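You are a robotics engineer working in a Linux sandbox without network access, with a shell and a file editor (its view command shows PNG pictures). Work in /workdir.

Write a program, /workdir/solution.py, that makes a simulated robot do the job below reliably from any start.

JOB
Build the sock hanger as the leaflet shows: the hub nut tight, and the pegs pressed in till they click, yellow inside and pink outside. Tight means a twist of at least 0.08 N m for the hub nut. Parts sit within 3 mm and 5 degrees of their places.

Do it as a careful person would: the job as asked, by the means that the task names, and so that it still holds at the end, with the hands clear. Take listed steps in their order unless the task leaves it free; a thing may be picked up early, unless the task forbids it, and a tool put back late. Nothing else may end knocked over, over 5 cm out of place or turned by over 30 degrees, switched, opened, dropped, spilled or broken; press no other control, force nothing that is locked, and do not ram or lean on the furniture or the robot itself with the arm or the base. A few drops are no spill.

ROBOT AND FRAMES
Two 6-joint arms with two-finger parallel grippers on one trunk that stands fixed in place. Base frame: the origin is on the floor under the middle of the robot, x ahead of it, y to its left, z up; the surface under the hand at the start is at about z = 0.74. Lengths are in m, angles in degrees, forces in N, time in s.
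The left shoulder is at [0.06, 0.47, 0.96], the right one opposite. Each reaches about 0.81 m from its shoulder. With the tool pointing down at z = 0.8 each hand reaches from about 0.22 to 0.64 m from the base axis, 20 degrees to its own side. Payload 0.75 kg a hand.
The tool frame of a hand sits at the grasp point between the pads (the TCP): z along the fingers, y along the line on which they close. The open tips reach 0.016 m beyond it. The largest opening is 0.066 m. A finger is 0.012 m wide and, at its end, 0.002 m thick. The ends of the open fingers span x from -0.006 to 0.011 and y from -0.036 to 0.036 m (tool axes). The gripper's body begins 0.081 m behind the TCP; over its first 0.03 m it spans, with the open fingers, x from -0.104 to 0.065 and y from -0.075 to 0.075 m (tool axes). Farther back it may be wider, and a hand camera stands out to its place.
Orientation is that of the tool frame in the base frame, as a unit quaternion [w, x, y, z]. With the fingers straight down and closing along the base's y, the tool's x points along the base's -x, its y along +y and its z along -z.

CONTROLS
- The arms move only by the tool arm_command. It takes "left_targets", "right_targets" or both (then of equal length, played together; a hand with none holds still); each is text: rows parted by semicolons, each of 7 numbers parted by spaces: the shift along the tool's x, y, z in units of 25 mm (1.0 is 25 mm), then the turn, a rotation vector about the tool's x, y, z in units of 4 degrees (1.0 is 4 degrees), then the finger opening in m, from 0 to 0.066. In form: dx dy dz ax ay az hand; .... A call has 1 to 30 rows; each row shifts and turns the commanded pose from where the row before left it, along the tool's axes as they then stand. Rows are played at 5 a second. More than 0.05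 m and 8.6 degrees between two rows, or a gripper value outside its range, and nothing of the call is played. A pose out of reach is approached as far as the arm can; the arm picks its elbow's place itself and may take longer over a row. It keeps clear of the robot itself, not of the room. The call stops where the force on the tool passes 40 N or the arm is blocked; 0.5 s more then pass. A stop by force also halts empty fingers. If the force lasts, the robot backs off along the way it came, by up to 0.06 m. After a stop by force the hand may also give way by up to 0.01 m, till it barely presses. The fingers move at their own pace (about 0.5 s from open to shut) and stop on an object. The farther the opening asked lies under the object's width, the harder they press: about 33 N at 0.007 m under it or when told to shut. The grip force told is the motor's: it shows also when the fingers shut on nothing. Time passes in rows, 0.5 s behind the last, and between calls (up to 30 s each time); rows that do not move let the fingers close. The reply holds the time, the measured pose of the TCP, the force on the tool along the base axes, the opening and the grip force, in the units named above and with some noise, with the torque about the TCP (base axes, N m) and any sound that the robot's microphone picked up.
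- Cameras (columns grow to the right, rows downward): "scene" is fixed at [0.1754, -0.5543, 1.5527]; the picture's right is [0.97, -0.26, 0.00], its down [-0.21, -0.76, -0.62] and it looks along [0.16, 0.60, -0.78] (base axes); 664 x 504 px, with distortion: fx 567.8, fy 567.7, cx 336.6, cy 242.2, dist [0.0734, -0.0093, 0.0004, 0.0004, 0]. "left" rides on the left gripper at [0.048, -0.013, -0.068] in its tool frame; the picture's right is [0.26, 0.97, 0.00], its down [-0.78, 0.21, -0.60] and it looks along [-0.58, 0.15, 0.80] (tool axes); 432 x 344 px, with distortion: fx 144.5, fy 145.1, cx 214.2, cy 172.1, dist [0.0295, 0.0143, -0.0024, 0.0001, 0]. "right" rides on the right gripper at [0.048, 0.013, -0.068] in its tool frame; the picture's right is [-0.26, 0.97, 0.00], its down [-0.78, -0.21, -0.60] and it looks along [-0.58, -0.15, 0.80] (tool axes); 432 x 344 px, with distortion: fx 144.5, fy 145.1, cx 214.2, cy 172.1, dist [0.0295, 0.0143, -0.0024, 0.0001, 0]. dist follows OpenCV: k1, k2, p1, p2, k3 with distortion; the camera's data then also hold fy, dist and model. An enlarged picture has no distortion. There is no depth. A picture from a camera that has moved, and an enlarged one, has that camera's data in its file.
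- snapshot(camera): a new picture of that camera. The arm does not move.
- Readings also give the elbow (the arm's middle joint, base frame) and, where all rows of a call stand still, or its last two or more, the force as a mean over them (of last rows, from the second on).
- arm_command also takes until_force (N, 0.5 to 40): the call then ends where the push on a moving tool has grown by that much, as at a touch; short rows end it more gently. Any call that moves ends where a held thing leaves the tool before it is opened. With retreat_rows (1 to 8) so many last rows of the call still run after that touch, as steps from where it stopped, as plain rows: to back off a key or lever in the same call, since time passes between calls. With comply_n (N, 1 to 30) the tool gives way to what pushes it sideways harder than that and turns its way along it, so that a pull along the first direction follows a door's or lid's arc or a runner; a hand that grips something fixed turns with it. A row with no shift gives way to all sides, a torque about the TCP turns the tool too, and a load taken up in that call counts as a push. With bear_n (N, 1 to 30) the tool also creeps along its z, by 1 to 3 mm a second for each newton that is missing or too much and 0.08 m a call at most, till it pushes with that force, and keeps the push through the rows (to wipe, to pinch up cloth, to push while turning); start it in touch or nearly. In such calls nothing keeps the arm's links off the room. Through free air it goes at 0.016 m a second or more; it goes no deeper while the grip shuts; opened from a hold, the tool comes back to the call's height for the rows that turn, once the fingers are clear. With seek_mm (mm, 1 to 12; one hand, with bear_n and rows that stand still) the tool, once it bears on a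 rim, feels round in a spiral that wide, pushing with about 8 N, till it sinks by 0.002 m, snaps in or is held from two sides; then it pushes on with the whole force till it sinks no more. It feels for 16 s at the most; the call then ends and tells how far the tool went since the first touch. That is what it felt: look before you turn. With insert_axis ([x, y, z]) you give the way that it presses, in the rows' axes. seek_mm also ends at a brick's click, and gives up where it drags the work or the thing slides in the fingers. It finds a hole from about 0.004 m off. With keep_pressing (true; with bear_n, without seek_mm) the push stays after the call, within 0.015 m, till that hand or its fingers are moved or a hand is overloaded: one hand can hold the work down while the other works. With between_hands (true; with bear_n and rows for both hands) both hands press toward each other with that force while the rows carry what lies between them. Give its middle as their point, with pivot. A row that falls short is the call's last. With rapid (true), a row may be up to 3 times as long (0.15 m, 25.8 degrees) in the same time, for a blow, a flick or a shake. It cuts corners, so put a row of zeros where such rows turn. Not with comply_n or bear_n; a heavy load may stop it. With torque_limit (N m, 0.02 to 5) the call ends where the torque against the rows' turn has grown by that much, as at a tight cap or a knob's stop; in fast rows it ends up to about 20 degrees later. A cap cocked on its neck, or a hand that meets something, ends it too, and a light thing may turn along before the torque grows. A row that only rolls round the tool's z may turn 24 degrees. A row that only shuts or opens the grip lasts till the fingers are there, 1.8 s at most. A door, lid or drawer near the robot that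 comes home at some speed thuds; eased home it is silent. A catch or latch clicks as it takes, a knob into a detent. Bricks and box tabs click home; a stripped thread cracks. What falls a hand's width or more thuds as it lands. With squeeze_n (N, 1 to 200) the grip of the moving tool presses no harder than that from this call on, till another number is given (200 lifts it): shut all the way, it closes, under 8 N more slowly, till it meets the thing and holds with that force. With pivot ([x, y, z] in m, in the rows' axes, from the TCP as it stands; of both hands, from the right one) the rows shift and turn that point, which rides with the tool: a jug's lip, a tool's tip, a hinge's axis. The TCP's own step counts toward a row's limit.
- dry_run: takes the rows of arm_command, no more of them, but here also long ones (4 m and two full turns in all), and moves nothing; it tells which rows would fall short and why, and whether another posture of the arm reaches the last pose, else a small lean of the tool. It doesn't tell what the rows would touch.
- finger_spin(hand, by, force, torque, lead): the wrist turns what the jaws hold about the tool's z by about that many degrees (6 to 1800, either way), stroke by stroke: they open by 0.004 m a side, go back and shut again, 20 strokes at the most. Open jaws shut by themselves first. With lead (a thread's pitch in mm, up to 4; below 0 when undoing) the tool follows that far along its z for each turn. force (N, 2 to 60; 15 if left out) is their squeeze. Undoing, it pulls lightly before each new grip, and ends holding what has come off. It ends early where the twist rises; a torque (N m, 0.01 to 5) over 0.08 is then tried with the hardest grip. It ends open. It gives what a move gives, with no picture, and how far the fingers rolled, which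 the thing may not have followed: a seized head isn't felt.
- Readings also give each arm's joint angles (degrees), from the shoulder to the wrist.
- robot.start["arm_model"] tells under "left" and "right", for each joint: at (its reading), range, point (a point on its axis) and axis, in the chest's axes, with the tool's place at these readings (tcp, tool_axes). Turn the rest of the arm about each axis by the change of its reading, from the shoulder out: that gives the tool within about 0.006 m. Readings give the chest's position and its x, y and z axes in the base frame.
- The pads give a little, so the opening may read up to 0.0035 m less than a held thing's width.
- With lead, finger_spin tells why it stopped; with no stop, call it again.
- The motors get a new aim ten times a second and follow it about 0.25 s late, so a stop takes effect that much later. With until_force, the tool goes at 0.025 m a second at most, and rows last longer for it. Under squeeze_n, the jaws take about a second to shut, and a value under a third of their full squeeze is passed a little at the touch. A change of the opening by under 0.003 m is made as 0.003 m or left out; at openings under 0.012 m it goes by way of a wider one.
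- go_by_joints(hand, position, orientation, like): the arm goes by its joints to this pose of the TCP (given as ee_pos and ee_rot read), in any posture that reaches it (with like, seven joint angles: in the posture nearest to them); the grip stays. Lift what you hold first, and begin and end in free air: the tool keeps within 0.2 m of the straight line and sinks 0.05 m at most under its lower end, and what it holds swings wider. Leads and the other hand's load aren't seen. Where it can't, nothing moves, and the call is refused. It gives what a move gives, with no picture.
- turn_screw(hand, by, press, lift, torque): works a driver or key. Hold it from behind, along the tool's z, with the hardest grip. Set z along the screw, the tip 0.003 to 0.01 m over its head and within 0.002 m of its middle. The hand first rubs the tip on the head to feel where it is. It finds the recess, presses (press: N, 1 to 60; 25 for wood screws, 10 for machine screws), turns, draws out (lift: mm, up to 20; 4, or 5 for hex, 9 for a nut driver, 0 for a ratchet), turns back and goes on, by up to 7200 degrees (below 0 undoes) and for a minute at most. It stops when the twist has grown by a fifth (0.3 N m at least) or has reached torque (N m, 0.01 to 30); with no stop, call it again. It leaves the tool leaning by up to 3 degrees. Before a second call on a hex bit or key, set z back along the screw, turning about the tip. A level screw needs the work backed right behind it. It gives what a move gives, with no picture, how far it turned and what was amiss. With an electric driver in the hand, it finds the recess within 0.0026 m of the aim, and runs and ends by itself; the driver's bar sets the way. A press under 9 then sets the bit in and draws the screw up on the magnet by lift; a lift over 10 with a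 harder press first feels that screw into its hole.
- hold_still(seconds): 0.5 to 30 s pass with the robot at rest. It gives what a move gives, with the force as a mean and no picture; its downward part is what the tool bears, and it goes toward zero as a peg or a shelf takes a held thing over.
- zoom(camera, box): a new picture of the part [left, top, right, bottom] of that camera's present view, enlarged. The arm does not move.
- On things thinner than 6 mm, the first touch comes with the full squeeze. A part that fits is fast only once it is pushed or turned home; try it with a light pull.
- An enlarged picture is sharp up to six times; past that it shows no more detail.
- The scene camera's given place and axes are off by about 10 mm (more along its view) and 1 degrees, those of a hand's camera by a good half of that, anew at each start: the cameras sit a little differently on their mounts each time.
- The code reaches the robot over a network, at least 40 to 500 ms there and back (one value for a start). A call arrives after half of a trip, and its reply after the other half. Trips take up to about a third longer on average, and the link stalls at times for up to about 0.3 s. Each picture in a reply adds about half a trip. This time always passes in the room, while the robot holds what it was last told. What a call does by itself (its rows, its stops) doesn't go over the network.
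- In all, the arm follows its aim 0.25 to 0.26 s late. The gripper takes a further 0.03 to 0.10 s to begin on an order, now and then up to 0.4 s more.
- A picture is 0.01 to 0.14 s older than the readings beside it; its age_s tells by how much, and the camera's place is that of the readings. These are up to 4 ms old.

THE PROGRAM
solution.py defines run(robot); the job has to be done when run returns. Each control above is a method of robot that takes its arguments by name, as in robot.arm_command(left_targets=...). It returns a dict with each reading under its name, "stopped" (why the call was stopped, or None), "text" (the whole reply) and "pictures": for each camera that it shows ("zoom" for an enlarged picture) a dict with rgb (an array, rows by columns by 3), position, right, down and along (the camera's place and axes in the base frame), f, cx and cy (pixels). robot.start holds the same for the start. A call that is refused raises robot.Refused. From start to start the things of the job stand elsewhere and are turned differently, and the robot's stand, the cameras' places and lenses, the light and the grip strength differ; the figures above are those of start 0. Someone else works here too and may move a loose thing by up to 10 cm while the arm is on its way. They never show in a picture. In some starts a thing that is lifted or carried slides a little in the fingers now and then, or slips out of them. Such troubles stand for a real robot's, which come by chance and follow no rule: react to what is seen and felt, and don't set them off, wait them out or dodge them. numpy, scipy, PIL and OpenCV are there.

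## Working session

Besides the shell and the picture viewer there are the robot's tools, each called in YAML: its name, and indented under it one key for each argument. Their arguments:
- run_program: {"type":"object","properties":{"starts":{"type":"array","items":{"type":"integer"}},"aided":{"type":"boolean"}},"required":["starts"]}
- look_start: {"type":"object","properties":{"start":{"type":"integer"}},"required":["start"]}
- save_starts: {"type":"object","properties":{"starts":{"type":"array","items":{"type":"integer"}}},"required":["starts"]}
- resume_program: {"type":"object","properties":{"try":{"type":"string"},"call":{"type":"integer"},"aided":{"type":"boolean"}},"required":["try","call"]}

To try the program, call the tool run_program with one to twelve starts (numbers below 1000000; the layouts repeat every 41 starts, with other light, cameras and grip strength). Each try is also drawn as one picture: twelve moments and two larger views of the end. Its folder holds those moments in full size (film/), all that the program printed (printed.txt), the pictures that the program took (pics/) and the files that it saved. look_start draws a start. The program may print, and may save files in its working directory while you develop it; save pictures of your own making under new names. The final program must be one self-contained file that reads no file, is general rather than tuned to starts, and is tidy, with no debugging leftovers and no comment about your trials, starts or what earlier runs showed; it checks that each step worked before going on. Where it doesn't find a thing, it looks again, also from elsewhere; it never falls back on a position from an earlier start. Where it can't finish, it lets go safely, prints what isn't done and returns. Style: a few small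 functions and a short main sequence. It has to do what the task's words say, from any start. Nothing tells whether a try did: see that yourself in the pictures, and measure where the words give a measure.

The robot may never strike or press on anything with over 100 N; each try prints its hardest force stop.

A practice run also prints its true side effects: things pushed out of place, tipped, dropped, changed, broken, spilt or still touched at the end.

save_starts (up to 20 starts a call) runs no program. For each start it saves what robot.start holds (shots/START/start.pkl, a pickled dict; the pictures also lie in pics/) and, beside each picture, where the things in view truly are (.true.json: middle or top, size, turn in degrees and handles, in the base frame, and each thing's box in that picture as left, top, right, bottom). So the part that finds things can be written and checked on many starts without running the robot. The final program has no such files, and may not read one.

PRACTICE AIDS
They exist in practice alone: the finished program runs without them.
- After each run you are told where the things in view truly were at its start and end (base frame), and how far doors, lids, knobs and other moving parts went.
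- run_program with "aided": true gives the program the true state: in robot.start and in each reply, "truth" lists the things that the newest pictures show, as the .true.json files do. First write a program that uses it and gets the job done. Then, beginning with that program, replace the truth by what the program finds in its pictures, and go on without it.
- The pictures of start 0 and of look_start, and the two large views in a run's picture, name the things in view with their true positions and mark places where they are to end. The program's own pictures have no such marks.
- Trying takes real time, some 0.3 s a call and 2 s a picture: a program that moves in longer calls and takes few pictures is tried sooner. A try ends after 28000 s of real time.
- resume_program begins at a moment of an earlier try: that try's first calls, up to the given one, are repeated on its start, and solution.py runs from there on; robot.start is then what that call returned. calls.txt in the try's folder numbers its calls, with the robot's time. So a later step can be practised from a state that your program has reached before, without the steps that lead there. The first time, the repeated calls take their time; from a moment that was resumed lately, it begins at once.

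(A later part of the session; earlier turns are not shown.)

resume_program:
  try: "048_start31"
  call: 197
  aided: true

```text
start 31: the program ran to its end; ended at 1110 s after 562 calls; force stops 0; side effects: none; picture: runs/049_start31/film.png
truly, at the start (base frame, m): hanger hub middle [0.563, 0.011, 0.755], turned -94.0 degrees; hanger arm middle [0.449, 0.221, 0.748], turned -125.0 degrees; hanger arm middle [0.42, 0.365, 0.748], turned 119.0 degrees; hanger arm middle [0.63, 0.398, 0.748], turned -35.0 degrees; hanger arm middle [0.487, 0.363, 0.748], turned -94.0 degrees; hanger arm middle [0.647, 0.202, 0.748], turned -96.0 degrees; hanger arm middle [0.569, 0.176, 0.748], turned -74.0 degrees; yellow hanger peg middle [0.486, -0.226, 0.783], turned -5.0 degrees; pink hanger peg middle [0.477, -0.317, 0.783], turned -5.0 degrees; yellow hanger peg middle [0.386, -0.216, 0.783], turned -5.0 degrees; pink hanger peg middle [0.377, -0.308, 0.783], turned -5.0 degrees; yellow hanger peg middle [0.382, -0.262, 0.783], turned -5.0 degrees; pink hanger peg middle [0.44, -0.175, 0.783], turned -5.0 degrees; yellow hanger peg middle [0.432, -0.267, 0.783], turned -5.0 degrees; pink hanger peg middle [0.427, -0.313, 0.783], turned -5.0 degrees; yellow hanger peg middle [0.39, -0.171, 0.783], turned -5.0 degrees
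truly, at the end (base frame, m): hanger hub middle [0.599, 0.317, 0.755], turned -111.0 degrees; hanger arm middle [0.583, 0.411, 0.748], turned 70.0 degrees; hanger arm middle [0.472, 0.32, 0.748], turned -170.0 degrees; hanger arm middle [0.636, 0.347, 0.748], turned 9.0 degrees; hanger arm middle [0.501, 0.398, 0.748], turned 129.0 degrees; hanger arm middle [0.607, 0.269, 0.748], turned -50.0 degrees; hanger arm middle [0.525, 0.256, 0.748], turned -111.0 degrees; yellow hanger peg middle [0.486, -0.226, 0.783], turned -5.0 degrees; pink hanger peg middle [0.477, -0.317, 0.783], turned -5.0 degrees; yellow hanger peg middle [0.386, -0.216, 0.783], turned -5.0 degrees; pink hanger peg middle [0.377, -0.308, 0.783], turned -5.0 degrees; yellow hanger peg middle [0.382, -0.262, 0.783], turned -5.0 degrees; pink hanger peg middle [0.44, -0.175, 0.783], turned -5.0 degrees; yellow hanger peg middle [0.432, -0.267, 0.783], turned -5.0 degrees; yellow hanger peg middle [0.39, -0.171, 0.783], turned -5.0 degrees; pink hanger peg middle [0.481, -0.272, 0.783], turned -5.0 degrees
an arm was not lying on its feet; trying again
a part slipped out of the fingers; trying again
an arm was not lying on its feet; trying again
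an arm was not lying on its feet; trying again
[('hanger arm', array([583., 411., 748.]), 70.0, 0), ('hanger arm', array([472., 320., 748.]), -170.0, 0), ('hanger arm', array([636., 347., 748.]), 9.0, 0), ('hanger arm', array([501., 398., 748.]), 129.0, 0), ('hanger arm', array([607., 269., 748.]), -50.0, 0), ('hanger arm', array([525., 256., 748.]), -111.0, 0)]
cpu 50 frames 242 pictures 124
```

```bash
cd /workdir; ls; wc -l src/*; cat build.sh; cat src/a_geometry.py src/b_vision.py
```

```text
build.sh
dev
pics
runs
shots
solution.py
src
start0
  198 src/a_geometry.py
  170 src/b_vision.py
  248 src/c_hand.py
  234 src/d_things.py
  180 src/e_table.py
  211 src/f_handling.py
  374 src/g_job.py
   71 src/z_debug.py
 1686 total
#!/bin/sh
# usage: build.sh [experiment]   (no argument: the final program)
if [ -z "$1" ]; then cat src/[a-y]_*.py > solution.py; else cat src/[a-y]_*.py $1 src/z_debug.py > solution.py; fi
"""Builds the sock hanger: arms on the hub's pins, the nut on top, then the yellow and the pink pegs.

Lengths are in mm and angles in degrees; a pose is a 4x4 matrix. Parts are found by fitting their
edges in the hand cameras' pictures, and a held part is steered by what one picture shows of it
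and of its seat.
"""
import itertools
from collections import namedtuple

import cv2
import numpy as np
from numpy.linalg import inv, norm
from scipy.ndimage import binary_fill_holes, gaussian_filter1d
from scipy.spatial import ConvexHull, cKDTree
from scipy.spatial.transform import Rotation


class Trouble(Exception):
    """A step did not work out."""


# ---------------------------------------------------------------- poses

NOTHING = np.zeros((0, 3))


def rot(vector):
    return cv2.Rodrigues(np.radians(np.array(vector, float)))[0]


def pose(x=0., y=0., z=0., yaw=0., lean=(0, 0, 0)):
    T = np.eye(4)
    T[:3, :3] = rot(lean) @ rot([0, 0, yaw])
    T[:3, 3] = x, y, z
    return T


def frame(R, position):
    T = pose(*position)
    T[:3, :3] = Rotation.from_matrix(R).as_matrix()
    return T


def carried(T, points):
    return np.asarray(points) @ T[:3, :3].T + T[:3, 3]


def six(T):
    """Shift and rotation vector of a pose."""
    return np.r_[T[:3, 3], np.degrees(Rotation.from_matrix(T[:3, :3]).as_rotvec())]


def wrap(angle, span=360):
    return (angle + span / 2) % span - span / 2


def heading(v):
    return np.degrees(np.arctan2(v[1], v[0]))


def lean_of(T):
    axis = np.cross([0, 0, 1], T[:3, 2])
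    return axis / max(norm(axis), 1e-9) * np.degrees(np.arctan2(norm(axis), T[2, 2]))


def yaw_of(T):
    return heading(rot(-lean_of(T)) @ T[:3, 0])


def level(T):
    return pose(*T[:3, 3], yaw_of(T))


def raised(T, height):
    return pose(z=height) @ T


def gap_to(points, others):
    """The distance on the table from each point to the nearest of the others."""
    return cKDTree(np.vstack([others, [9e3] * 3])[:, :2]).query(points[..., :2])[0]


# ---------------------------------------------------------------- shapes

def ring(radius, z, x=0., y=0., n=24):
    a = np.arange(n) * 2 * np.pi / n
    return np.c_[x + radius * np.cos(a), y + radius * np.sin(a), np.full(n, z)]


def cylinder(radius, z0, z1, x=0., n=24):
    return np.vstack([ring(radius, z0, x, n=n), ring(radius, z1, x, n=n)])


def prism(corners, z0, z1):
    return np.array([(x, y, z) for x, y in corners for z in (z0, z1)], float)


def box(x0, x1, half, z0, z1):
    return prism([(x0, half), (x0, -half), (x1, half), (x1, -half)], z0, z1)


def rod(a, b, radius, z):
    section = ring(radius, 0, n=12)[:, [2, 0, 1]] @ rot([0, 0, heading(np.subtract(b, a))]).T
    return np.vstack([section + (*a, z), section + (*b, z)])


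class Shape:
    """Convex solids and flat loops of one colour, with points spaced along their edges."""

    def __init__(self, colour, solids, loops=()):
        self.colour, self.solids = colour, [np.array(s, float) for s in solids]
        self.corners = np.vstack(self.solids)
        self.middle = (self.corners.min(0) + self.corners.max(0)) / 2
        self.radius = norm(self.corners - self.middle, axis=1).max()
        self.planes, lines, up = [], [], np.array([0, 0, 1.])
        for k, solid in enumerate(self.solids):
            hull = ConvexHull(solid)
            self.planes.append(np.unique(hull.equations.round(5), axis=0))
            for i, (corners, neighbours) in enumerate(zip(hull.simplices, hull.neighbors)):
                for j, other in enumerate(neighbours):
                    n1, n2 = hull.equations[i, :3], hull.equations[other, :3]
                    if other > i and n1 @ n2 < .9999:
                        lines.append((*solid[np.delete(corners, j)], n1, n2, k))
        lines += [(a, b, up, up, -1) for loop in loops for a, b in zip(loop, np.roll(loop, 1, 0))]
        rows = []
        for a, b, n1, n2, k in lines:
            n = max(1, round(norm(b - a) / 1.5))
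            rows += [[*(a + t * (b - a)), *(b - a) / norm(b - a), *n1, *n2, k] for t in (np.arange(n) + .5) / n]
        rows = np.array(rows)
        for k, planes in enumerate(self.planes):
            inside = (rows[:, :3] @ planes[:, :3].T + planes[:, 3]).max(1) < .05
            rows = rows[~inside | (rows[:, 12] == k) | (rows[:, 12] < 0)]
        self.points, self.tangents, self.n1, self.n2 = np.split(rows[:, :12], 4, 1)
        self.crease = ((self.n1 * self.n2).sum(1) < .8) | (rows[:, 12] < 0)

    def hides(self, points, eye, margin):
        rays, hidden = eye - points, np.zeros(len(points), bool)
        near = norm(np.cross(rays, self.middle - points), axis=1) < (self.radius + 1) * norm(rays, axis=1)
        for planes in self.planes if near.any() else ():
            rate = rays[near] @ planes[:, :3].T
            t = (margin - points[near] @ planes[:, :3].T - planes[:, 3]) / np.where(abs(rate) < 1e-9, 1e-9, rate)
            hidden[near] |= np.where(rate < 0, t, 0).max(1).clip(0) < np.where(rate >= 0, t, 1).min(1).clip(None, 1)
        return hidden

    def visible(self, T, others):
        """The edge points that a camera sees; all poses are in the camera's frame."""
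        eye = inv(T)[:3, 3]
        front1, front2 = (((eye - self.points) * n).sum(1) > 0 for n in (self.n1, self.n2))
        seen = np.flatnonzero((self.crease & (front1 | front2)) | (front1 != front2))
        seen = seen[~self.hides(self.points[seen], eye, -.15)]
        for shape, place in others:
            seen = seen[~shape.hides(carried(inv(place) @ T, self.points[seen]), inv(place)[:3, 3], .7)]
        return seen


def finger(y, heights):
    """Points of a finger with its pad at y, in the hand frame: origin between the tips, z toward the wrist, x toward the camera."""
    return np.array([(x, y + np.copysign(out * z, y), z) for z in heights for x, out in (
        (5.1 + .275 * z, .128), (5.1 + .192 * z, .433), (0, .433), (-5.1 - .345 * z, .09), (-5.1 - .345 * z, .433))])


def fingers(gap, length):
    return Shape('dark', [finger(side * abs(gap) / 2, (.01, length)) for side in (1., -1.)])


WEDGE = prism([(42.85, 0), (40.35, 12.65), (31.2, 3.25), (31.2, -3.25), (40.35, -12.65)], 3, 15.6)
HOOK = [(43, 0), (87, 0)] + [carried(pose(112, 0, 0, a), [22, 0, 0])[:2] for a in range(-150, 130, 38)]
SEATS = [pose(yaw=30 + 60 * k) @ pose(28) for k in range(6)]
HUB = Shape('white', [cylinder(43, 0, 3, n=48), cylinder(7.9, 3, 15.8), cylinder(5.9, 15.8, 29.3)]
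            + [rod(a, b, 3.3, 3) for a, b in zip(HOOK, HOOK[1:])]
            + [carried(pose(yaw=60 * k), WEDGE) for k in range(6)]
            + [carried(seat, cylinder(3.5, 3, 13.9)) for seat in SEATS])
HOLES = {'yellow': pose(55, 0, 17.3), 'pink': pose(110, 0, 17.3)}
ARM = Shape('teal', [cylinder(8.4, 3.7, 15.5), cylinder(8.7, 0, 15.5, 55), cylinder(8.7, 0, 15.5, 110),
                     box(0, 19.5, 5.85, 3.7, 15.5), box(18.5, 110, 5.85, 0, 15.5)],
            [ring(3.8, 15.5), ring(4.7, 15.5, 55), ring(4.7, 15.5, 110), prism([(19, -5), (19, 5)], 15.5, 15.5)[::2]])
ROLLS = {ARM: 0, **{Shape('teal', [carried(pose(z=z, lean=(roll, 0, 0)) @ pose(z=-7.75), solid) for solid in ARM.solids], loops): roll
                    for roll, z, loops in ((90, 8.7, ()), (-90, 8.7, ()),
                                           (180, 7.75, [ring(3.8, 11.8), ring(3.5, 15.5, 55), ring(3.5, 15.5, 110)]))}}
NUT = Shape('white', [cylinder(37.6, 1.4, 4, n=48)], [ring(6.15, 19), ring(14.4, 19)])
PEG_LEVELS = [box(-x, x, 6, z, z) for x, z in ((8.9, 4.8), (6.1, 32.5), (6.5, 48.5), (3.5, 62.4))]
PEGS = {colour: Shape(colour, [cylinder(9, 0, 4.8), np.vstack(PEG_LEVELS[:2]), np.vstack(PEG_LEVELS[1:])]) for colour in HOLES}
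SLOTS = [pose(x, y) for x in (-50, 0, 50) for y in (-69, -23, 23, 69)]
BOARD_TOP, NUT_HOME = 17.6, 15.6
PLATE = Shape('wood', [box(-72, 72, 91, 0, BOARD_TOP)], [ring(3.5, BOARD_TOP, *slot[:2, 3]) for slot in SLOTS])


class Part:
    """A shape placed in a model or on a parent part. give weighs how firmly its six freedoms are tied to its home."""

    def __init__(self, shape, home=np.eye(4), give=None, parent=None):
        self.shape, self.home, self.give, self.parent = shape, home, give, parent
        self.place, self.match, self.fast = home, 0., False

    def in_model(self):
        return self.parent.place @ self.place if self.parent else self.place


# ---------------------------------------------------------------- pictures

TINTS = 'teal', 'yellow', 'pink'


def read(image, at):
    at = at.clip(-9, 9999).astype(np.float32)
    return cv2.remap(image.astype(np.float32, copy=False), at[..., 0], at[..., 1], cv2.INTER_LINEAR, borderMode=cv2.BORDER_REPLICATE)


class Picture:
    """A picture without distortion, with its colours sorted against that of the wooden table."""

    def __init__(self, data, eye, wood):
        self.eye, self.f, self.centre = eye, data['f'], np.array([data['cx'], data['cy']])
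        self.image = cv2.GaussianBlur(data['rgb'].astype(np.float32), (0, 0), .7)
        self.size = np.array(self.image.shape[1::-1])
        log = np.log(cv2.GaussianBlur(self.image, (0, 0), .8) + 8)
        a, b, bright = log[..., 1] - log[..., 0], log[..., 2] - log[..., 1], self.image.max(2)
        if wood is None:
            brown = (a > -.55) & (a < -.17) & (b > -.55) & (b < -.17) & (bright > 70)
            wood = (np.median(a[brown]), np.median(b[brown])) if brown.mean() > .02 else (-.3, -.36)
        self.wood, a, b = wood, a - wood[0], b - wood[1]
        teal = a > .47
        dark = (bright < 100) & ~teal & (a + b > .2) & (a > .05)
        pink, yellow = (b - a > .3) & (a < .08), (b < -.25) & ~teal
        self.masks = dict(teal=teal, dark=dark, white=(a + b > .3) & (a > .12) & ~teal & ~dark,
                          pink=pink, yellow=yellow, peg=pink | yellow)
        self.tints = cv2.GaussianBlur(np.dstack([self.masks[colour] for colour in TINTS]).astype(np.float32), (0, 0), .8)

    def pixels(self, points):
        return self.centre + self.f * points[..., :2] / np.maximum(points[..., 2:], 1)

    def sample(self, image, points, outside=0.):
        """The image's values where these points of the base frame appear."""
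        at = self.pixels(carried(inv(self.eye), points)).clip(-9, 9999).astype(np.float32)
        return cv2.remap(image.astype(np.float32), at[..., 0], at[..., 1], cv2.INTER_LINEAR, borderValue=outside)

    def outline(self, placed, shrink=1):
        out = np.zeros(self.size[::-1] // shrink, np.uint8)
        for shape, T in placed:
            for solid in shape.solids:
                corners = ((self.pixels(carried(T, solid)) + .5) / shrink - .5).clip(-2000, 2000)
                cv2.fillConvexPoly(out, cv2.convexHull((corners * 8).astype(np.int32)), 1, shift=3)
        return out

    def share(self, colour, shape, T):
        """How much of the outline of a shape that is placed in the base frame has this colour."""
        body = self.outline([(shape, inv(self.eye) @ T)]) > 0
        return self.masks[colour][body].sum() / (body.sum() + 1)

    def normals(self, points, tangents):
        at = self.pixels(points)
        along = self.pixels(points + .1 * tangents) - at
        return at, along[:, ::-1] * (-1, 1) / (norm(along, axis=1)[:, None] + 1e-12)

    def rims(self, placed, seen):
        """For each model point on the rim of a coloured patch: its colour's number, signed by the side it lies on."""
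        out = []
        bodies = [self.outline([(shape, T) for shape, T in placed if shape.colour == colour]) for colour in TINTS]
        for (shape, T), i in zip(placed, seen):
            out.append(np.zeros(len(i), int))
            if shape.colour in TINTS and len(i):
                k = TINTS.index(shape.colour)
                at, normal = self.normals(carried(T, shape.points[i]), shape.tangents[i] @ T[:3, :3].T)
                sides = read(bodies[k], at[:, None] + normal[:, None] * [[-2], [2]])
                out[-1] = (k + 1) * (sides[:, 0] - sides[:, 1]).round().astype(int)
        return out

    def edges(self, points, tangents, rims, reach):
        """For each model point: its normal in the picture, the nearest edge along that, and the edge's weight."""
        at, normal = self.normals(points, tangents)
        steps = np.arange(-reach - 2, reach + 2.1, .5)
        grid = at[:, None] + steps[:, None] * normal[:, None]
        profile = sum(read(self.image, grid + side * normal[:, None, ::-1] * (1, -1)) for side in (-1, 0, 1)) / 3
        slope, steps = norm(profile[:, 2:] - profile[:, :-2], axis=2), steps[2:-2]
        before, peak, after = slope[:, :-2], slope[:, 1:-1], slope[:, 2:]
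        score = ((peak > before) & (peak >= after) & (peak > 4)) * np.sqrt(peak.clip(0, 60)) * np.exp(-.75 * (steps / reach) ** 2)
        tint = read(self.tints, grid)[np.arange(len(at)), :, abs(rims) - 1] * np.sign(rims)[:, None]
        score *= 1 + 4 * (tint[:, :-4] - tint[:, 4:]).clip(0)
        best = np.arange(len(at)), score.argmax(1)
        before, peak, after, found = before[best], peak[best], after[best], score[best] > 0
        offset = steps[best[1]] + .25 * (before - after) / np.minimum(before - 2 * peak + after, -1e-6)
        return normal, (at * normal).sum(1) + np.where(found, offset, 0), found * peak.clip(0, 30) / 30 * np.where(rims, 2, 1)

    def shows(self, points):
        at = self.pixels(points)
        return (at > 2).all(1) & (at < self.size - 3).all(1) & (points[:, 2] > 10)


def search(picture, parts, guesses, reach, blockers, shrink=3):
    """Slides the model's outline over the patches of its colours. Returns the poses, the best first."""
    parts = [part for part in parts if part.shape is not PLATE]
    colours = {'peg' if part.shape.colour in PEGS else part.shape.colour for part in parts}
    field = np.any([picture.masks[colour] for colour in colours], 0) * 2. - 1
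    if 'dark' not in colours:
        field[picture.masks['dark'] | (picture.outline(blockers) > 0)] = 0
    w, h = picture.size // shrink
    field = cv2.resize(field[:h * shrink, :w * shrink].astype(np.float32), (int(w), int(h)), interpolation=cv2.INTER_AREA)
    centre, found = np.mean([carried(part.in_model(), part.shape.middle) for part in parts], 0), []
    for T in guesses:
        T, scale = T.copy(), picture.f / max(carried(T, centre)[2], 20) / shrink
        for span in (int(reach * scale) + 1, max(2, int(reach * scale / 3))):
            body = picture.outline([(part.shape, T @ part.in_model()) for part in parts], shrink).astype(np.float32)
            template = body - 2 * cv2.GaussianBlur(body, (0, 0), 3 * scale) * (1 - body)
            _, score, _, (u, v) = cv2.minMaxLoc(cv2.matchTemplate(np.pad(field, span), template, cv2.TM_CCORR))
            middle = carried(T, centre)
            ray = middle / middle[2] + np.array([u - span, v - span, 0]) * shrink / picture.f
            T[:3, 3] += ray * (middle @ T[:3, 2]) / (ray @ T[:3, 2]) - middle
        found.append((score / (norm(template) + 1), T))
    return [T for _, T in sorted(found, key=lambda entry: -entry[0])]


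def track(picture, parts, T, blockers, give, rest, enough):
    """Fits the model's edges to the picture's. Returns its pose, the share of edges that match, and the parts' places."""
    def in_model():
        return [place if k < 0 else places[k] @ place for k, place in zip(parents, places)]

    places, parents = [part.place for part in parts], np.array([parts.index(part.parent) if part.parent else -1 for part in parts])
    ties = np.concatenate([np.zeros(6) + give] + [part.give or [1e6] * 6 for part in parts])
    for turn, reach in enumerate((14, 10, 8, 6, 5, 3, 2, 2)):
        placed = [(part.shape, T @ P) for part, P in zip(parts, in_model())]
        if turn % 2 == 0:
            seen = [shape.visible(P, placed[:k] + placed[k + 1:] + blockers) for k, (shape, P) in enumerate(placed)]
            seen = [i[picture.shows(carried(P, shape.points[i]))] for i, (shape, P) in zip(seen, placed)]
            rims = np.concatenate(picture.rims(placed, seen))
        owner = np.repeat(np.arange(len(parts)), [len(i) for i in seen])
        if len(owner) < 20:
            return T, 0., places, [0.] * len(parts)
        own = [part.shape.points[i] for part, i in zip(parts, seen)]
        normal, target, strength = picture.edges(
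            np.vstack([carried(P, points) for (_, P), points in zip(placed, own)]),
            np.vstack([shape.tangents[i] @ P[:3, :3].T for (shape, P), i in zip(placed, seen)]), rims, reach)
        for step in range(4):
            model = np.vstack([carried(P, points) for P, points in zip(in_model(), own)])
            X = carried(T, model)
            error = target - (picture.pixels(X) * normal).sum(1)
            weight = strength / (1 + (4 * error / reach) ** 2) ** (2 if step else 1)
            pull = picture.f / X[:, 2:] * np.c_[normal, -(normal * X[:, :2]).sum(1) / X[:, 2]] @ T[:3, :3]
            J = np.zeros((len(X), len(ties)))
            J[:, :6] = np.c_[pull, np.radians(np.cross(model, pull))]
            strain = [six(inv(T) @ rest)] + [np.zeros(6)] * len(parts)
            for k, (part, P) in enumerate(zip(parts, in_model())):
                if part.give:
                    rides = (owner == k) | (parents[owner] == k)
                    local = pull[rides] @ P[:3, :3]
                    J[rides, 6 * k + 6:6 * k + 12] = np.c_[local, np.radians(np.cross(carried(inv(P), model[rides]), local))]
                    strain[k + 1] = six(inv(places[k]) @ part.home)
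            damping = np.tile([1, 1, 1, .3, .3, .3], len(parts) + 1) * reach / 2
            change = np.linalg.solve(J.T @ (J * weight[:, None]) + np.diag(ties + damping),
                                     J.T @ (weight * error) + ties * np.concatenate(strain))
            T, *places = [P @ pose(*d[:3], lean=d[3:]) for P, d in zip([T] + places, change.reshape(-1, 6))]
    good = (abs(error) < 1) & (strength > 0)
    return T, good.sum() / max(enough, len(good)), places, [good[owner == k].mean() if len(i) > 30 else np.nan for k, i in enumerate(seen)]


def fit(picture, parts, guesses, blockers=(), reach=0, give=0, rest=None, enough=0):
    """The model's pose in the base frame and how well it matches; loose parts get their new places."""
    view = inv(picture.eye)
    blockers, starts = [(shape, view @ T) for shape, T in blockers], [view @ T for T in guesses]
    if reach:
        scaled = [frame(T[:3, :3], T[:3, 3] * scale) for T in starts for scale in (.92, 1, 1.08)]
        starts = starts[:1] + search(picture, parts, scaled, reach, blockers)[:3 if len(guesses) == 1 else 5]
    fits = [track(picture, parts, T, blockers, give, T if rest is None else view @ rest, enough) for T in starts]
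    T, match, places, matches = max(fits, key=lambda result: result[1])
    for part, place, part.match in zip(parts, places, matches):
        part.place = place
    return picture.eye @ T, match
```

```bash
cd /workdir; cat src/c_hand.py src/d_things.py
```

```text
# ---------------------------------------------------------------- hands

ON_AXIS = pose(3.6)
TIP = ON_AXIS @ pose(z=16, lean=(180, 0, 0))
BODY = np.array([(x, y, 97) for x in np.linspace(-104, 65, 5) for y in np.linspace(-75, 75, 5)] + [(48, 0, 72)])
TABLE, STAND, LEAFLET_SLOPE = 740., 245., .35
LINK, STIFFNESS = 302, 200e3
GRIPPED, OFF_CENTRE = [0, 20, 0, 30, 1, 30], [0, .3, 0, 30, 1, 30]


class Hand:
    """One arm. Its poses are those of the hand frame, corrected for the tilt that its readings miss."""
    reply = None

    def __init__(self, robot, side):
        self.robot, self.side, self.sign = robot, side, 1 if side == 'left' else -1
        self.shoulder = np.array([60., 470 * self.sign, 960])
        self.gap, self.tilt, self.wood = 66, np.eye(3), None
        self.held, self.origin, self.span, self.clicked = None, None, 0, False
        self.leaflet = cKDTree([(9e3, 0)])
        data = robot.start['pictures'][side]
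        self.f, self.centre = data['f'], np.array([data['cx'], data['cy']])
        self.size = np.array(data['rgb'].shape[1::-1])
        Hand.reply = robot.start
        self.camera = inv(self.at()) @ frame(np.c_[data['right'], data['down'], data['along']],
                                             1000 * np.array(data['position']))

    def call(self, name, **arguments):
        try:
            reply = getattr(self.robot, name)(**arguments)
        except self.robot.Refused as refusal:
            raise Trouble(f'the robot refused a call ({refusal})')
        self.clicked |= 'snap' in reply['text']
        return reply

    def read(self, name):
        return np.array(Hand.reply[f'{self.side}_{name}'])

    def width(self):
        return 1000 * float(self.read('finger_gap'))

    def load(self):
        return self.read('contact_force')[2]

    def bearing(self, T):
        return heading(T[:3, 3] - self.shoulder)

    def distance(self, points):
        return norm(np.asarray(points)[..., :2] - self.shoulder[:2], axis=-1)

    def toil(self, points, spread=0):
        """How hard it is to work straight down within this distance of these places."""
        return (abs(self.distance(points) - 420) + spread - 125).clip(0) + (STAND + spread - points[..., 0]).clip(0)

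    def roll(self, T):
        return wrap(yaw_of(T) - self.bearing(T) - 180)

    def skew(self, T):
        Z = rot([0, 0, self.bearing(T)])
        return Z @ self.tilt @ Z.T

    def at(self):
        T = frame(Rotation.from_quat(np.roll(self.read('ee_rot'), -1)).as_matrix(), 1000 * self.read('ee_pos'))
        return frame(self.skew(T) @ T[:3, :3], T[:3, 3]) @ TIP

    def as_read(self, T):
        tool = T @ inv(TIP)
        tool[:3, :3] = self.skew(tool).T @ tool[:3, :3]
        return tool

    def straighten(self, T):
        """Learns the hand's tilt from a thing that lies flat on the table, and returns that thing's pose anew."""
        before = self.at()
        Z = rot([0, 0, self.bearing(before)])
        self.tilt = Z.T @ rot(-lean_of(T)) @ Z @ self.tilt
        return level(self.at() @ inv(before) @ T)

    def wrist(self, T):
        return carried(self.as_read(T), [0, 0, -200]) - self.shoulder

    def stretch(self, T):
        """How far the arm has to reach out for this pose; it ends at 606 and gets unsteady before that."""
        x, y, z = self.wrist(T)
        return max(norm([x, y, z]), LINK + norm([np.hypot(x, y) - LINK, min(z - 47, 0)]))

    def leaned(self, T, lean):
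        """The pose with its wrist tipped toward the shoulder or, for a negative lean, away from the robot's stand."""
        return frame(rot(rot([0, 0, self.bearing(T) * (lean > 0)]) @ [0, -lean, 0]) @ T[:3, :3], T[:3, 3])

    def viewpoint(self, T, distance):
        """A pose that has this place in view. The hand leans to keep the arm bent, and to look past the robot's stand."""
        far, near = np.clip((self.distance(T[:3, 3]) - 530) / 7, 0, 45), np.clip((330 - T[0, 3]) / 4, 0, 30)
        return self.leaned(pose(*T[:2, 3], TABLE, self.bearing(T)), far - near) @ pose(-60, 0, distance + 1.3 * far, 180)

    def strained(self, force, T=None):
        """The pose to ask for so that the soft joints press straight down by this much more."""
        T = self.at() if T is None else T
        half = self.wrist(T) / 2
        up = np.cross(np.cross(half, [0, 0, 1]), half)
        elbow = self.shoulder + half + up / norm(up) * np.sqrt(max(0, LINK ** 2 - half @ half))
        for joint in (elbow, self.shoulder):
            bend = np.degrees(np.cross(T[:3, 3] - joint, [0, 0, -force]) / STIFFNESS)
            T = pose(*joint, lean=bend) @ pose(*-joint) @ T
        return T

    def rows(self, goals, step, swing=8):
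        """Steps in the tool's own axes that lead through the goals; the wrist rolls the way that avoids its stop."""
        poses = [self.at()]
        for goal in goals:
            start = poses[-1]
            turn = np.clip(self.roll(goal), -172, 172) + self.bearing(goal) - self.roll(start) - self.bearing(start)
            tip = lean_of(goal) - lean_of(start)
            n = int(np.ceil(max(1, norm((goal - start)[:3, 3]) / step, (abs(turn) + norm(tip)) / swing)))
            poses += [pose(*(start + t * (goal - start))[:3, 3], yaw_of(start) + t * turn, lean_of(start) + t * tip)
                      for t in np.arange(1, n + 1) / n]
        tools = [self.as_read(T) for T in poses]
        return [six(inv(a) @ b) for a, b in zip(tools, tools[1:])]

    def targets(self, rows, gap):
        return {f'{self.side}_targets': ';'.join(
            ' '.join(f'{v:.4f}' for v in (*row[:3] / 25, *row[3:] / 4, gap / 1000)) for row in rows)}

    def can_reach(self, T, gap):
        return 'every row is in reach' in self.call('dry_run', **self.targets(self.rows([T], 999, 90), gap))['text']

    def play(self, rows, **options):
        """False if the call was stopped."""
        for i in range(0, len(rows), 30):
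            Hand.reply = self.call('arm_command', **self.targets(rows[i:i + 30], self.gap), **options)
            if Hand.reply['stopped']:
                return False
        return True

    def move(self, *goals, step=30):
        return self.play(self.rows(goals, step))

    def skirt(self, start, goal, radius):
        """The corners of the way between two poses: it is drawn back where a thing of this radius would brush the leaflet."""
        gaps = self.leaflet.query(np.linspace(start[:2, 3], goal[:2, 3], 30))[0]
        if gaps.min() + 5 > min(radius + 20, gaps[0], gaps[-1]):
            return [start, goal]
        return [start] + [pose(min(0, self.leaflet.mins[0] - radius - 20 - T[0, 3])) @ T for T in (start, goal)] + [goal]

    def travel(self, goal, clear=125):
        """Goes to the goal over the tops of the things on the table."""
        for _ in range(3):
            ends = [self.at(), goal]
            over = [raised(T, max(0, TABLE + clear - T[2, 3])) for T in ends]
            over = [pose(*rot([0, 0, self.bearing(T)]) @ [min(0, 570 - self.stretch(T)), 0, 0]) @ T for T in over]
            over = self.skirt(*over, max(90, self.span * bool(self.held)))
            if self.move(*over * int(norm((ends[1] - ends[0])[:2, 3]) > 25), goal):
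                return
        raise Trouble(f'the {self.side} arm is blocked')

    def land(self, goal, rise=16):
        """Comes down on the goal, always from the same side, so that the joints' friction acts alike each time."""
        aside = pose(*rot([0, 0, self.bearing(goal)]) @ [3, 7, rise + 2])
        self.move(aside @ goal, raised(goal, rise), goal, step=4)

    def press(self, force):
        """Presses down until a click is heard or the force is reached."""
        for _ in range(int(force / 2) + 2):
            if self.clicked or self.load() > force or not self.move(self.strained(min(3, 38 - self.load())), step=4):
                return

    def unload(self):
        for _ in range(4):
            if self.load() > 3:
                self.move(self.strained(-.8 * self.load()), step=5)

    def lift(self, height):
        """Takes up the joints' friction first, so that the hand rises straight."""
        self.unload()
        start = self.at()
        for _ in range(5):
            if self.at()[2, 3] < start[2, 3] + .7:
                self.move(self.strained(-3), step=5)
        self.move(raised(start, min(height, 14)), step=4)
        if height > 14:
            self.move(raised(start, height), step=12)

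    def grip(self, gap):
        self.gap = gap
        self.play([np.zeros(6)] * 2)

    def let_go(self, rise):
        self.unload()
        self.grip(min(66, self.width() + 18))
        self.held = None
        self.lift(rise)

    def rest(self):
        for _ in range(8):
            before, Hand.reply = self.at(), self.call('hold_still', seconds=.5)
            if norm((self.at() - before)[:3, 3]) < 1.5:
                return

    def zoom(self, points):
        """A picture enlarged to these points of the hand frame, or the whole view."""
        corners = np.r_[0, 0, self.size]
        if len(points):
            X = carried(inv(self.camera), points)
            at = (self.centre + self.f * X[:, :2] / X[:, 2:].clip(10)).clip(0, self.size)
            half = self.size * np.clip((np.ptp(at, axis=0) / self.size).max(), .17, 1) / 2
            middle = ((at.min(0) + at.max(0)) / 2).clip(half, self.size - half)
            corners = np.r_[middle - half, middle + half]
        reply = self.call('zoom', camera=self.side, box=[int(round(v)) for v in corners])
        Hand.reply = {**Hand.reply, **reply}
        picture = Picture(reply['pictures']['zoom'], self.at() @ self.camera, self.wood)
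        self.wood = picture.wood
        return picture

    def look(self, points=NOTHING):
        self.rest()
        return self.zoom(carried(inv(self.at()), points))

    def blockers(self):
        held = [(self.held.shape, self.at() @ self.held.place)] if self.held else []
        return [(fingers(self.width(), 70), self.at())] + held

    def find_fingers(self):
        """Measures where the camera really sits, from the fingers' outline: all that stays grey before several backgrounds."""
        self.gap, background = 62, 0
        for count, (x, y, yaw) in enumerate(((340, 200, 0), (360, 300, 20), (380, 110, -20), (330, 360, -30), (320, 150, 30))):
            self.travel(pose(x, y * self.sign, 960, 180 + yaw * self.sign))
            self.rest()
            picture = self.zoom(box(-22, 22, 54, -10, 20))
            background = np.maximum(background, np.maximum(picture.image @ [1, 0, -1], picture.image.min(2) - 120))
            if count >= 2:
                picture.image, picture.masks['dark'] = np.dstack([2 * background.clip(20, 70)] * 3), background < 45
                T = here = self.at()
                for reach in (22, 6):
                    T, match = fit(picture, [Part(fingers(self.width(), 30))], [T], (), reach, [0, 0, 0, 5, 5, 5], here)
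                if match > .41 and norm((T - here)[:3, 3]) < 25:
                    self.camera = inv(T) @ picture.eye
                    return
        raise Trouble(f'the {self.side} camera does not show its fingers')

    def find_held(self, picture):
        """Measures how the held part sits between the fingers."""
        held, here, held.match = self.held, self.at(), .45
        for reach, give, doubt in ((0, GRIPPED, 0), (8, GRIPPED, 0), (8, OFF_CENTRE, .15)):
            if held.match + doubt < .8:
                T, match = fit(picture, [Part(held.shape)], [here @ held.place], self.blockers()[:1], reach, give, here @ held.home, 100)
                if match - doubt > held.match:
                    held.place, held.match = inv(here) @ T, match


# ---------------------------------------------------------------- things

FLAT, FREE, NEARBY = [0, 0, 0, 200, 200, 0], [0, 0, 0, 3, 3, 0], [0, 0, 8, 4, 4, 0]
ASLANT, SWINGS, SCREWED = [0, 0, 0, .3, .1, 0], [2e3] * 5 + [0], [2e3, 2e3, 0, 2e3, 2e3, 2e3]
STANDS, SNAPPED = [60, 60, 600, 60, 60, 2], [600, 600, 600, 60, 60, 2]
SPINE = np.array([(x, 0, 8) for x in range(0, 111, 10)])


def turns(step, span=360):
    return [pose(yaw=yaw) for yaw in range(0, span, step)]


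class Thing:
    """A model that lies on the table, and where it was seen last."""
    give, least, sure, enough, leeway = FLAT, .48, .6, 150, 35

    def __init__(self, name, parts, colour=None, area=0, turns=()):
        self.name, self.parts, self.colour, self.area = name, parts, colour, area
        self.searches = [(35, turns, self.sure), (110, turns, self.sure)]
        self.pose, self.match, self.seen_by, self.beside = None, 0., None, []

    def where(self, part):
        return self.pose @ part.in_model()

    def upright(self, part):
        return self.pose @ level(part.in_model())

    def outline(self, margin=0, part=None):
        points = np.vstack([carried(self.where(p), p.shape.points[::2]) for p in ([part] if part else self.parts)])
        return np.vstack([points + shift for shift in ring(margin, 0, n=4)]) if margin else points

    def radius(self):
        return norm((self.outline() - self.pose[:3, 3])[:, :2], axis=1).max()

    def pegs(self, colours=tuple(PEGS)):
        return [part for part in self.parts if part.shape.colour in colours]

    def possible(self, picture, T):
        return abs(T[2, 3] - TABLE) < 40 and norm(lean_of(T)) < 16

    def settled(self, T):
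        return level(T)

    def hinders(self, points):
        """Whether something that lies beside the thing is under these points."""
        return False

    def refit(self, hand, picture, reach=0, moves=(pose(),), give=FLAT, least=0):
        """Moves the model to where the picture shows it. False if it does not show there."""
        guesses, places = [self.pose @ move for move in moves], [part.place for part in self.parts]
        T, self.match = fit(picture, self.parts, guesses, hand.blockers() + self.beside, reach, give, None, self.enough)
        if self.match < (least or self.least) or not self.possible(picture, T):
            for part, place in zip(self.parts, places):
                part.place = place
            return False
        self.pose = hand.straighten(T) if give is FREE else self.settled(T)
        return True

    def follow(self, hand, part):
        """Looks at the whole thing from a new posture, in which the readings may be off by a few centimetres."""
        picture = hand.look(self.outline(40))
        return self.refit(hand, picture, self.leeway, give=self.give, least=self.sure) or self.focus(hand, picture, part, 25)

    def focus(self, hand, picture, part, reach=0):
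        """Refits to a close picture of this part."""
        return self.refit(hand, picture, reach)

    def search(self, hand):
        """Looks for the thing round its last place, then closely. False if it is not there."""
        picture = hand.look(self.outline(120))
        found = any(self.refit(hand, picture, reach, moves, self.give, least) for reach, moves, least in self.searches)
        return found and self.confirm(hand, hand.look(self.outline(12)))

    def confirm(self, hand, picture):
        return self.refit(hand, picture, give=self.give, least=self.sure - .05)


class Arm(Thing):
    """A loose arm. Its two ends look nearly alike, and once it has dropped it may lie on any side, or aslant."""
    least, sure, enough, leeway = .55, .65, 220, 25

    def __init__(self, hanger):
        super().__init__('arm', [Part(ARM, pose(-55))], 'teal', 2300, turns(12, 180))
        self.beside, self.seated = [(ARM, hanger.where(arm)) for arm in hanger.arms], hanger.spokes()
        self.neighbours = NOTHING
        self.searches = [(reach, turns(12, 180), least) for reach, least in ((35, .55), (110, .55), (110, .36))]

    def possible(self, picture, T):
        apart = gap_to(carried(T @ pose(-55), SPINE), self.seated).mean() > 14
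        return abs(T[2, 3] - TABLE) < 40 and norm(lean_of(T)) < 35 and apart

    def settled(self, T):
        return T if norm(lean_of(T)) > 4 else level(T)

    def hinders(self, points):
        return gap_to(points, carried(self.pose, self.neighbours)).min() < 7

    def confirm(self, hand, picture):
        def trial(shape, turn, aslant):
            guesses = [level(self.pose) @ turn @ pose(lean=(0, pitch, 0)) for pitch in ((0, 11, -11) if aslant else [0])]
            T, match = fit(picture, [Part(shape, part.home)], guesses, hand.blockers() + self.beside, 10 * aslant,
                           ASLANT if aslant else FLAT, None, self.enough)
            return match - .07 * (shape is not ARM) - .08 * aslant, shape, T

        part, trials = self.parts[0], []
        for aslant in (False, True):
            if not any(score > .75 for score, _, _ in trials):
                trials += [trial(shape, turn, aslant) for shape in ROLLS for turn in turns(180)]
        _, part.shape, self.pose = max(trials, key=lambda trial: trial[0])
        found = self.refit(hand, picture, least=.6)
        own = cv2.dilate(picture.outline([(part.shape, inv(picture.eye) @ self.where(part))]), np.ones((9, 9)))
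        around = np.array([[(x, y, 12) for x in range(-40, 41, 2)] for y in range(-30, 31, 2) if abs(y) > 11])
        self.neighbours = around[picture.sample(picture.masks['teal'] & (own == 0), carried(self.pose, around)) > .9]
        return found


class Nut(Thing):
    """The loose nut. It has few edges, so it also has to show as a white disc."""
    least, sure = .38, .45

    def __init__(self):
        super().__init__('nut', [Part(NUT)], 'white', 5000, turns(360))

    def possible(self, picture, T):
        inside, around = (picture.sample(picture.masks['white'], carried(T, ring(r, 4))[None]).mean() for r in (28, 48))
        return super().possible(picture, T) and inside - around > .4


class Hanger(Thing):
    """The hub with all that has been put on it."""
    give = FREE

    def __init__(self):
        super().__init__('hub', [Part(HUB)], 'white', 7500, turns(12))

    @property
    def arms(self):
        return [part for part in self.parts if part.shape is ARM]

    @property
    def handle(self):
        """The part by which it is carried: the nut once that is on, else the hub."""
        return next((part for part in self.parts if part.shape is NUT), self.parts[0])

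    def free_seats(self):
        return [seat for seat in SEATS if not any(arm.home is seat for arm in self.arms)]

    def free_arms(self, colour):
        return [arm for arm in self.arms if not any(peg.parent is arm for peg in self.pegs([colour]))]

    def swings(self):
        return np.array([yaw_of(inv(arm.home) @ arm.place) for arm in self.arms])

    def spokes(self):
        return np.reshape([carried(self.where(arm), SPINE) for arm in self.arms], (-1, 3))

    def refit(self, hand, picture, reach=0, moves=(pose(),), give=FLAT, least=0):
        before, places = self.pose, [part.place for part in self.parts]
        if len(moves) > 1:
            guesses = [before @ move for move in moves]
            self.pose, reach = level(fit(picture, self.parts, guesses, hand.blockers(), reach, FLAT, None, self.enough)[0]), 0
            self.find_hook(picture)
            self.find_swings(picture, hand.blockers())
        if super().refit(hand, picture, reach, give=give, least=least):
            for arm, swing in zip(self.arms, self.swings()):
                arm.place = arm.home @ pose(yaw=np.clip(swing, -15, 15))
            return True
        self.pose = before
        for part, place in zip(self.parts, places):
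            part.place = place
        return False

    def confirm(self, hand, picture):
        """A coloured part also counts as seen where its colour fills its outline."""
        found = super().confirm(hand, picture)
        for part in self.arms + self.pegs():
            part.match = np.maximum(part.match, picture.share(part.shape.colour, part.shape, self.where(part)))
        return found

    def focus(self, hand, picture, part, reach=0):
        """An arm that bears a peg is fitted on its own, as a close picture of its end shows little of the hub."""
        arm = part.parent or part
        pegs = [peg for peg in self.pegs() if peg.parent is arm]
        if not pegs:
            return self.refit(hand, picture, reach)
        end, stem = arm.place @ HOLES['pink'], Part(ARM, inv(HOLES['pink']))
        branch = Thing('arm', [stem] + [Part(peg.shape, peg.home @ pose(yaw=yaw_of(peg.place)), SNAPPED, stem) for peg in pegs])
        branch.pose = self.pose @ end
        branch.beside = [(other.shape, self.where(other)) for other in self.parts if other not in [arm] + pegs]
        found = branch.refit(hand, picture, reach, give=NEARBY)
        self.pose, self.match = level(branch.pose @ inv(end)), branch.match
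        return found

    def find_hook(self, picture):
        hook = np.array([(x, 0, 3) for x in range(50, 90, 5)] + [(x, y, 3) for x, y in HOOK[1:]])
        turned = np.array([carried(self.pose @ pose(yaw=yaw), hook) for yaw in range(360)])
        shares = gaussian_filter1d(picture.sample(picture.masks['white'], turned).mean(1), 1.5, mode='wrap')
        if shares.max() > .3:
            self.pose = self.pose @ pose(yaw=shares.argmax())

    def find_swings(self, picture, blockers):
        hidden = picture.outline([(shape, inv(picture.eye) @ T) for shape, T in blockers]) > 0
        coloured = np.where(hidden, .6, picture.masks['teal'] | picture.masks['peg'])
        strip = np.array([[(x, y, 15.5) for x in range(20, 116, 4)] for y in (-4, 0, 4)])
        for arm in self.arms:
            places = [arm.place] + [arm.home @ pose(yaw=swing) for swing in range(-16, 17, 2)]
            shares = [picture.sample(coloured, carried(self.pose @ place, strip)).mean() for place in places]
            if max(shares) > max(shares[0] + .1, .65):
                arm.place = places[np.argmax(shares)]


class Board(Thing):
    """The board with the pegs that still stand in it. It looks much the same when it is a row of slots off."""
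    give, rows = FREE, [pose(x, y) for x in (0, -50, 50) for y in (0, -46, 46)]

    def __init__(self):
        pegs = [Part(peg, raised(slot, BOARD_TOP), STANDS) for slot, peg in zip(SLOTS, itertools.cycle(PEGS.values()))]
        super().__init__('peg board', [Part(PLATE)] + pegs, 'peg', 1e5, turns(10))
        self.searches.insert(0, (25, turns(360), self.sure))

    def follow(self, hand, part):
        return self.refit(hand, hand.look(self.outline(40)), 25, self.rows, FREE, self.sure - .05)

    def confirm(self, hand, picture):
        """Also tells the pegs' colours: the pinkest ones are pink."""
        def pinkness(peg):
            return picture.share('pink', peg.shape, self.where(peg)) - picture.share('yellow', peg.shape, self.where(peg))

        if not self.refit(hand, picture, 0, self.rows, FREE, self.sure):
            return False
        yellow = len(self.pegs(['yellow']))
        for rank, peg in enumerate(sorted(self.pegs(), key=pinkness)):
            peg.shape = PEGS['yellow' if rank < yellow else 'pink']
        return True
```

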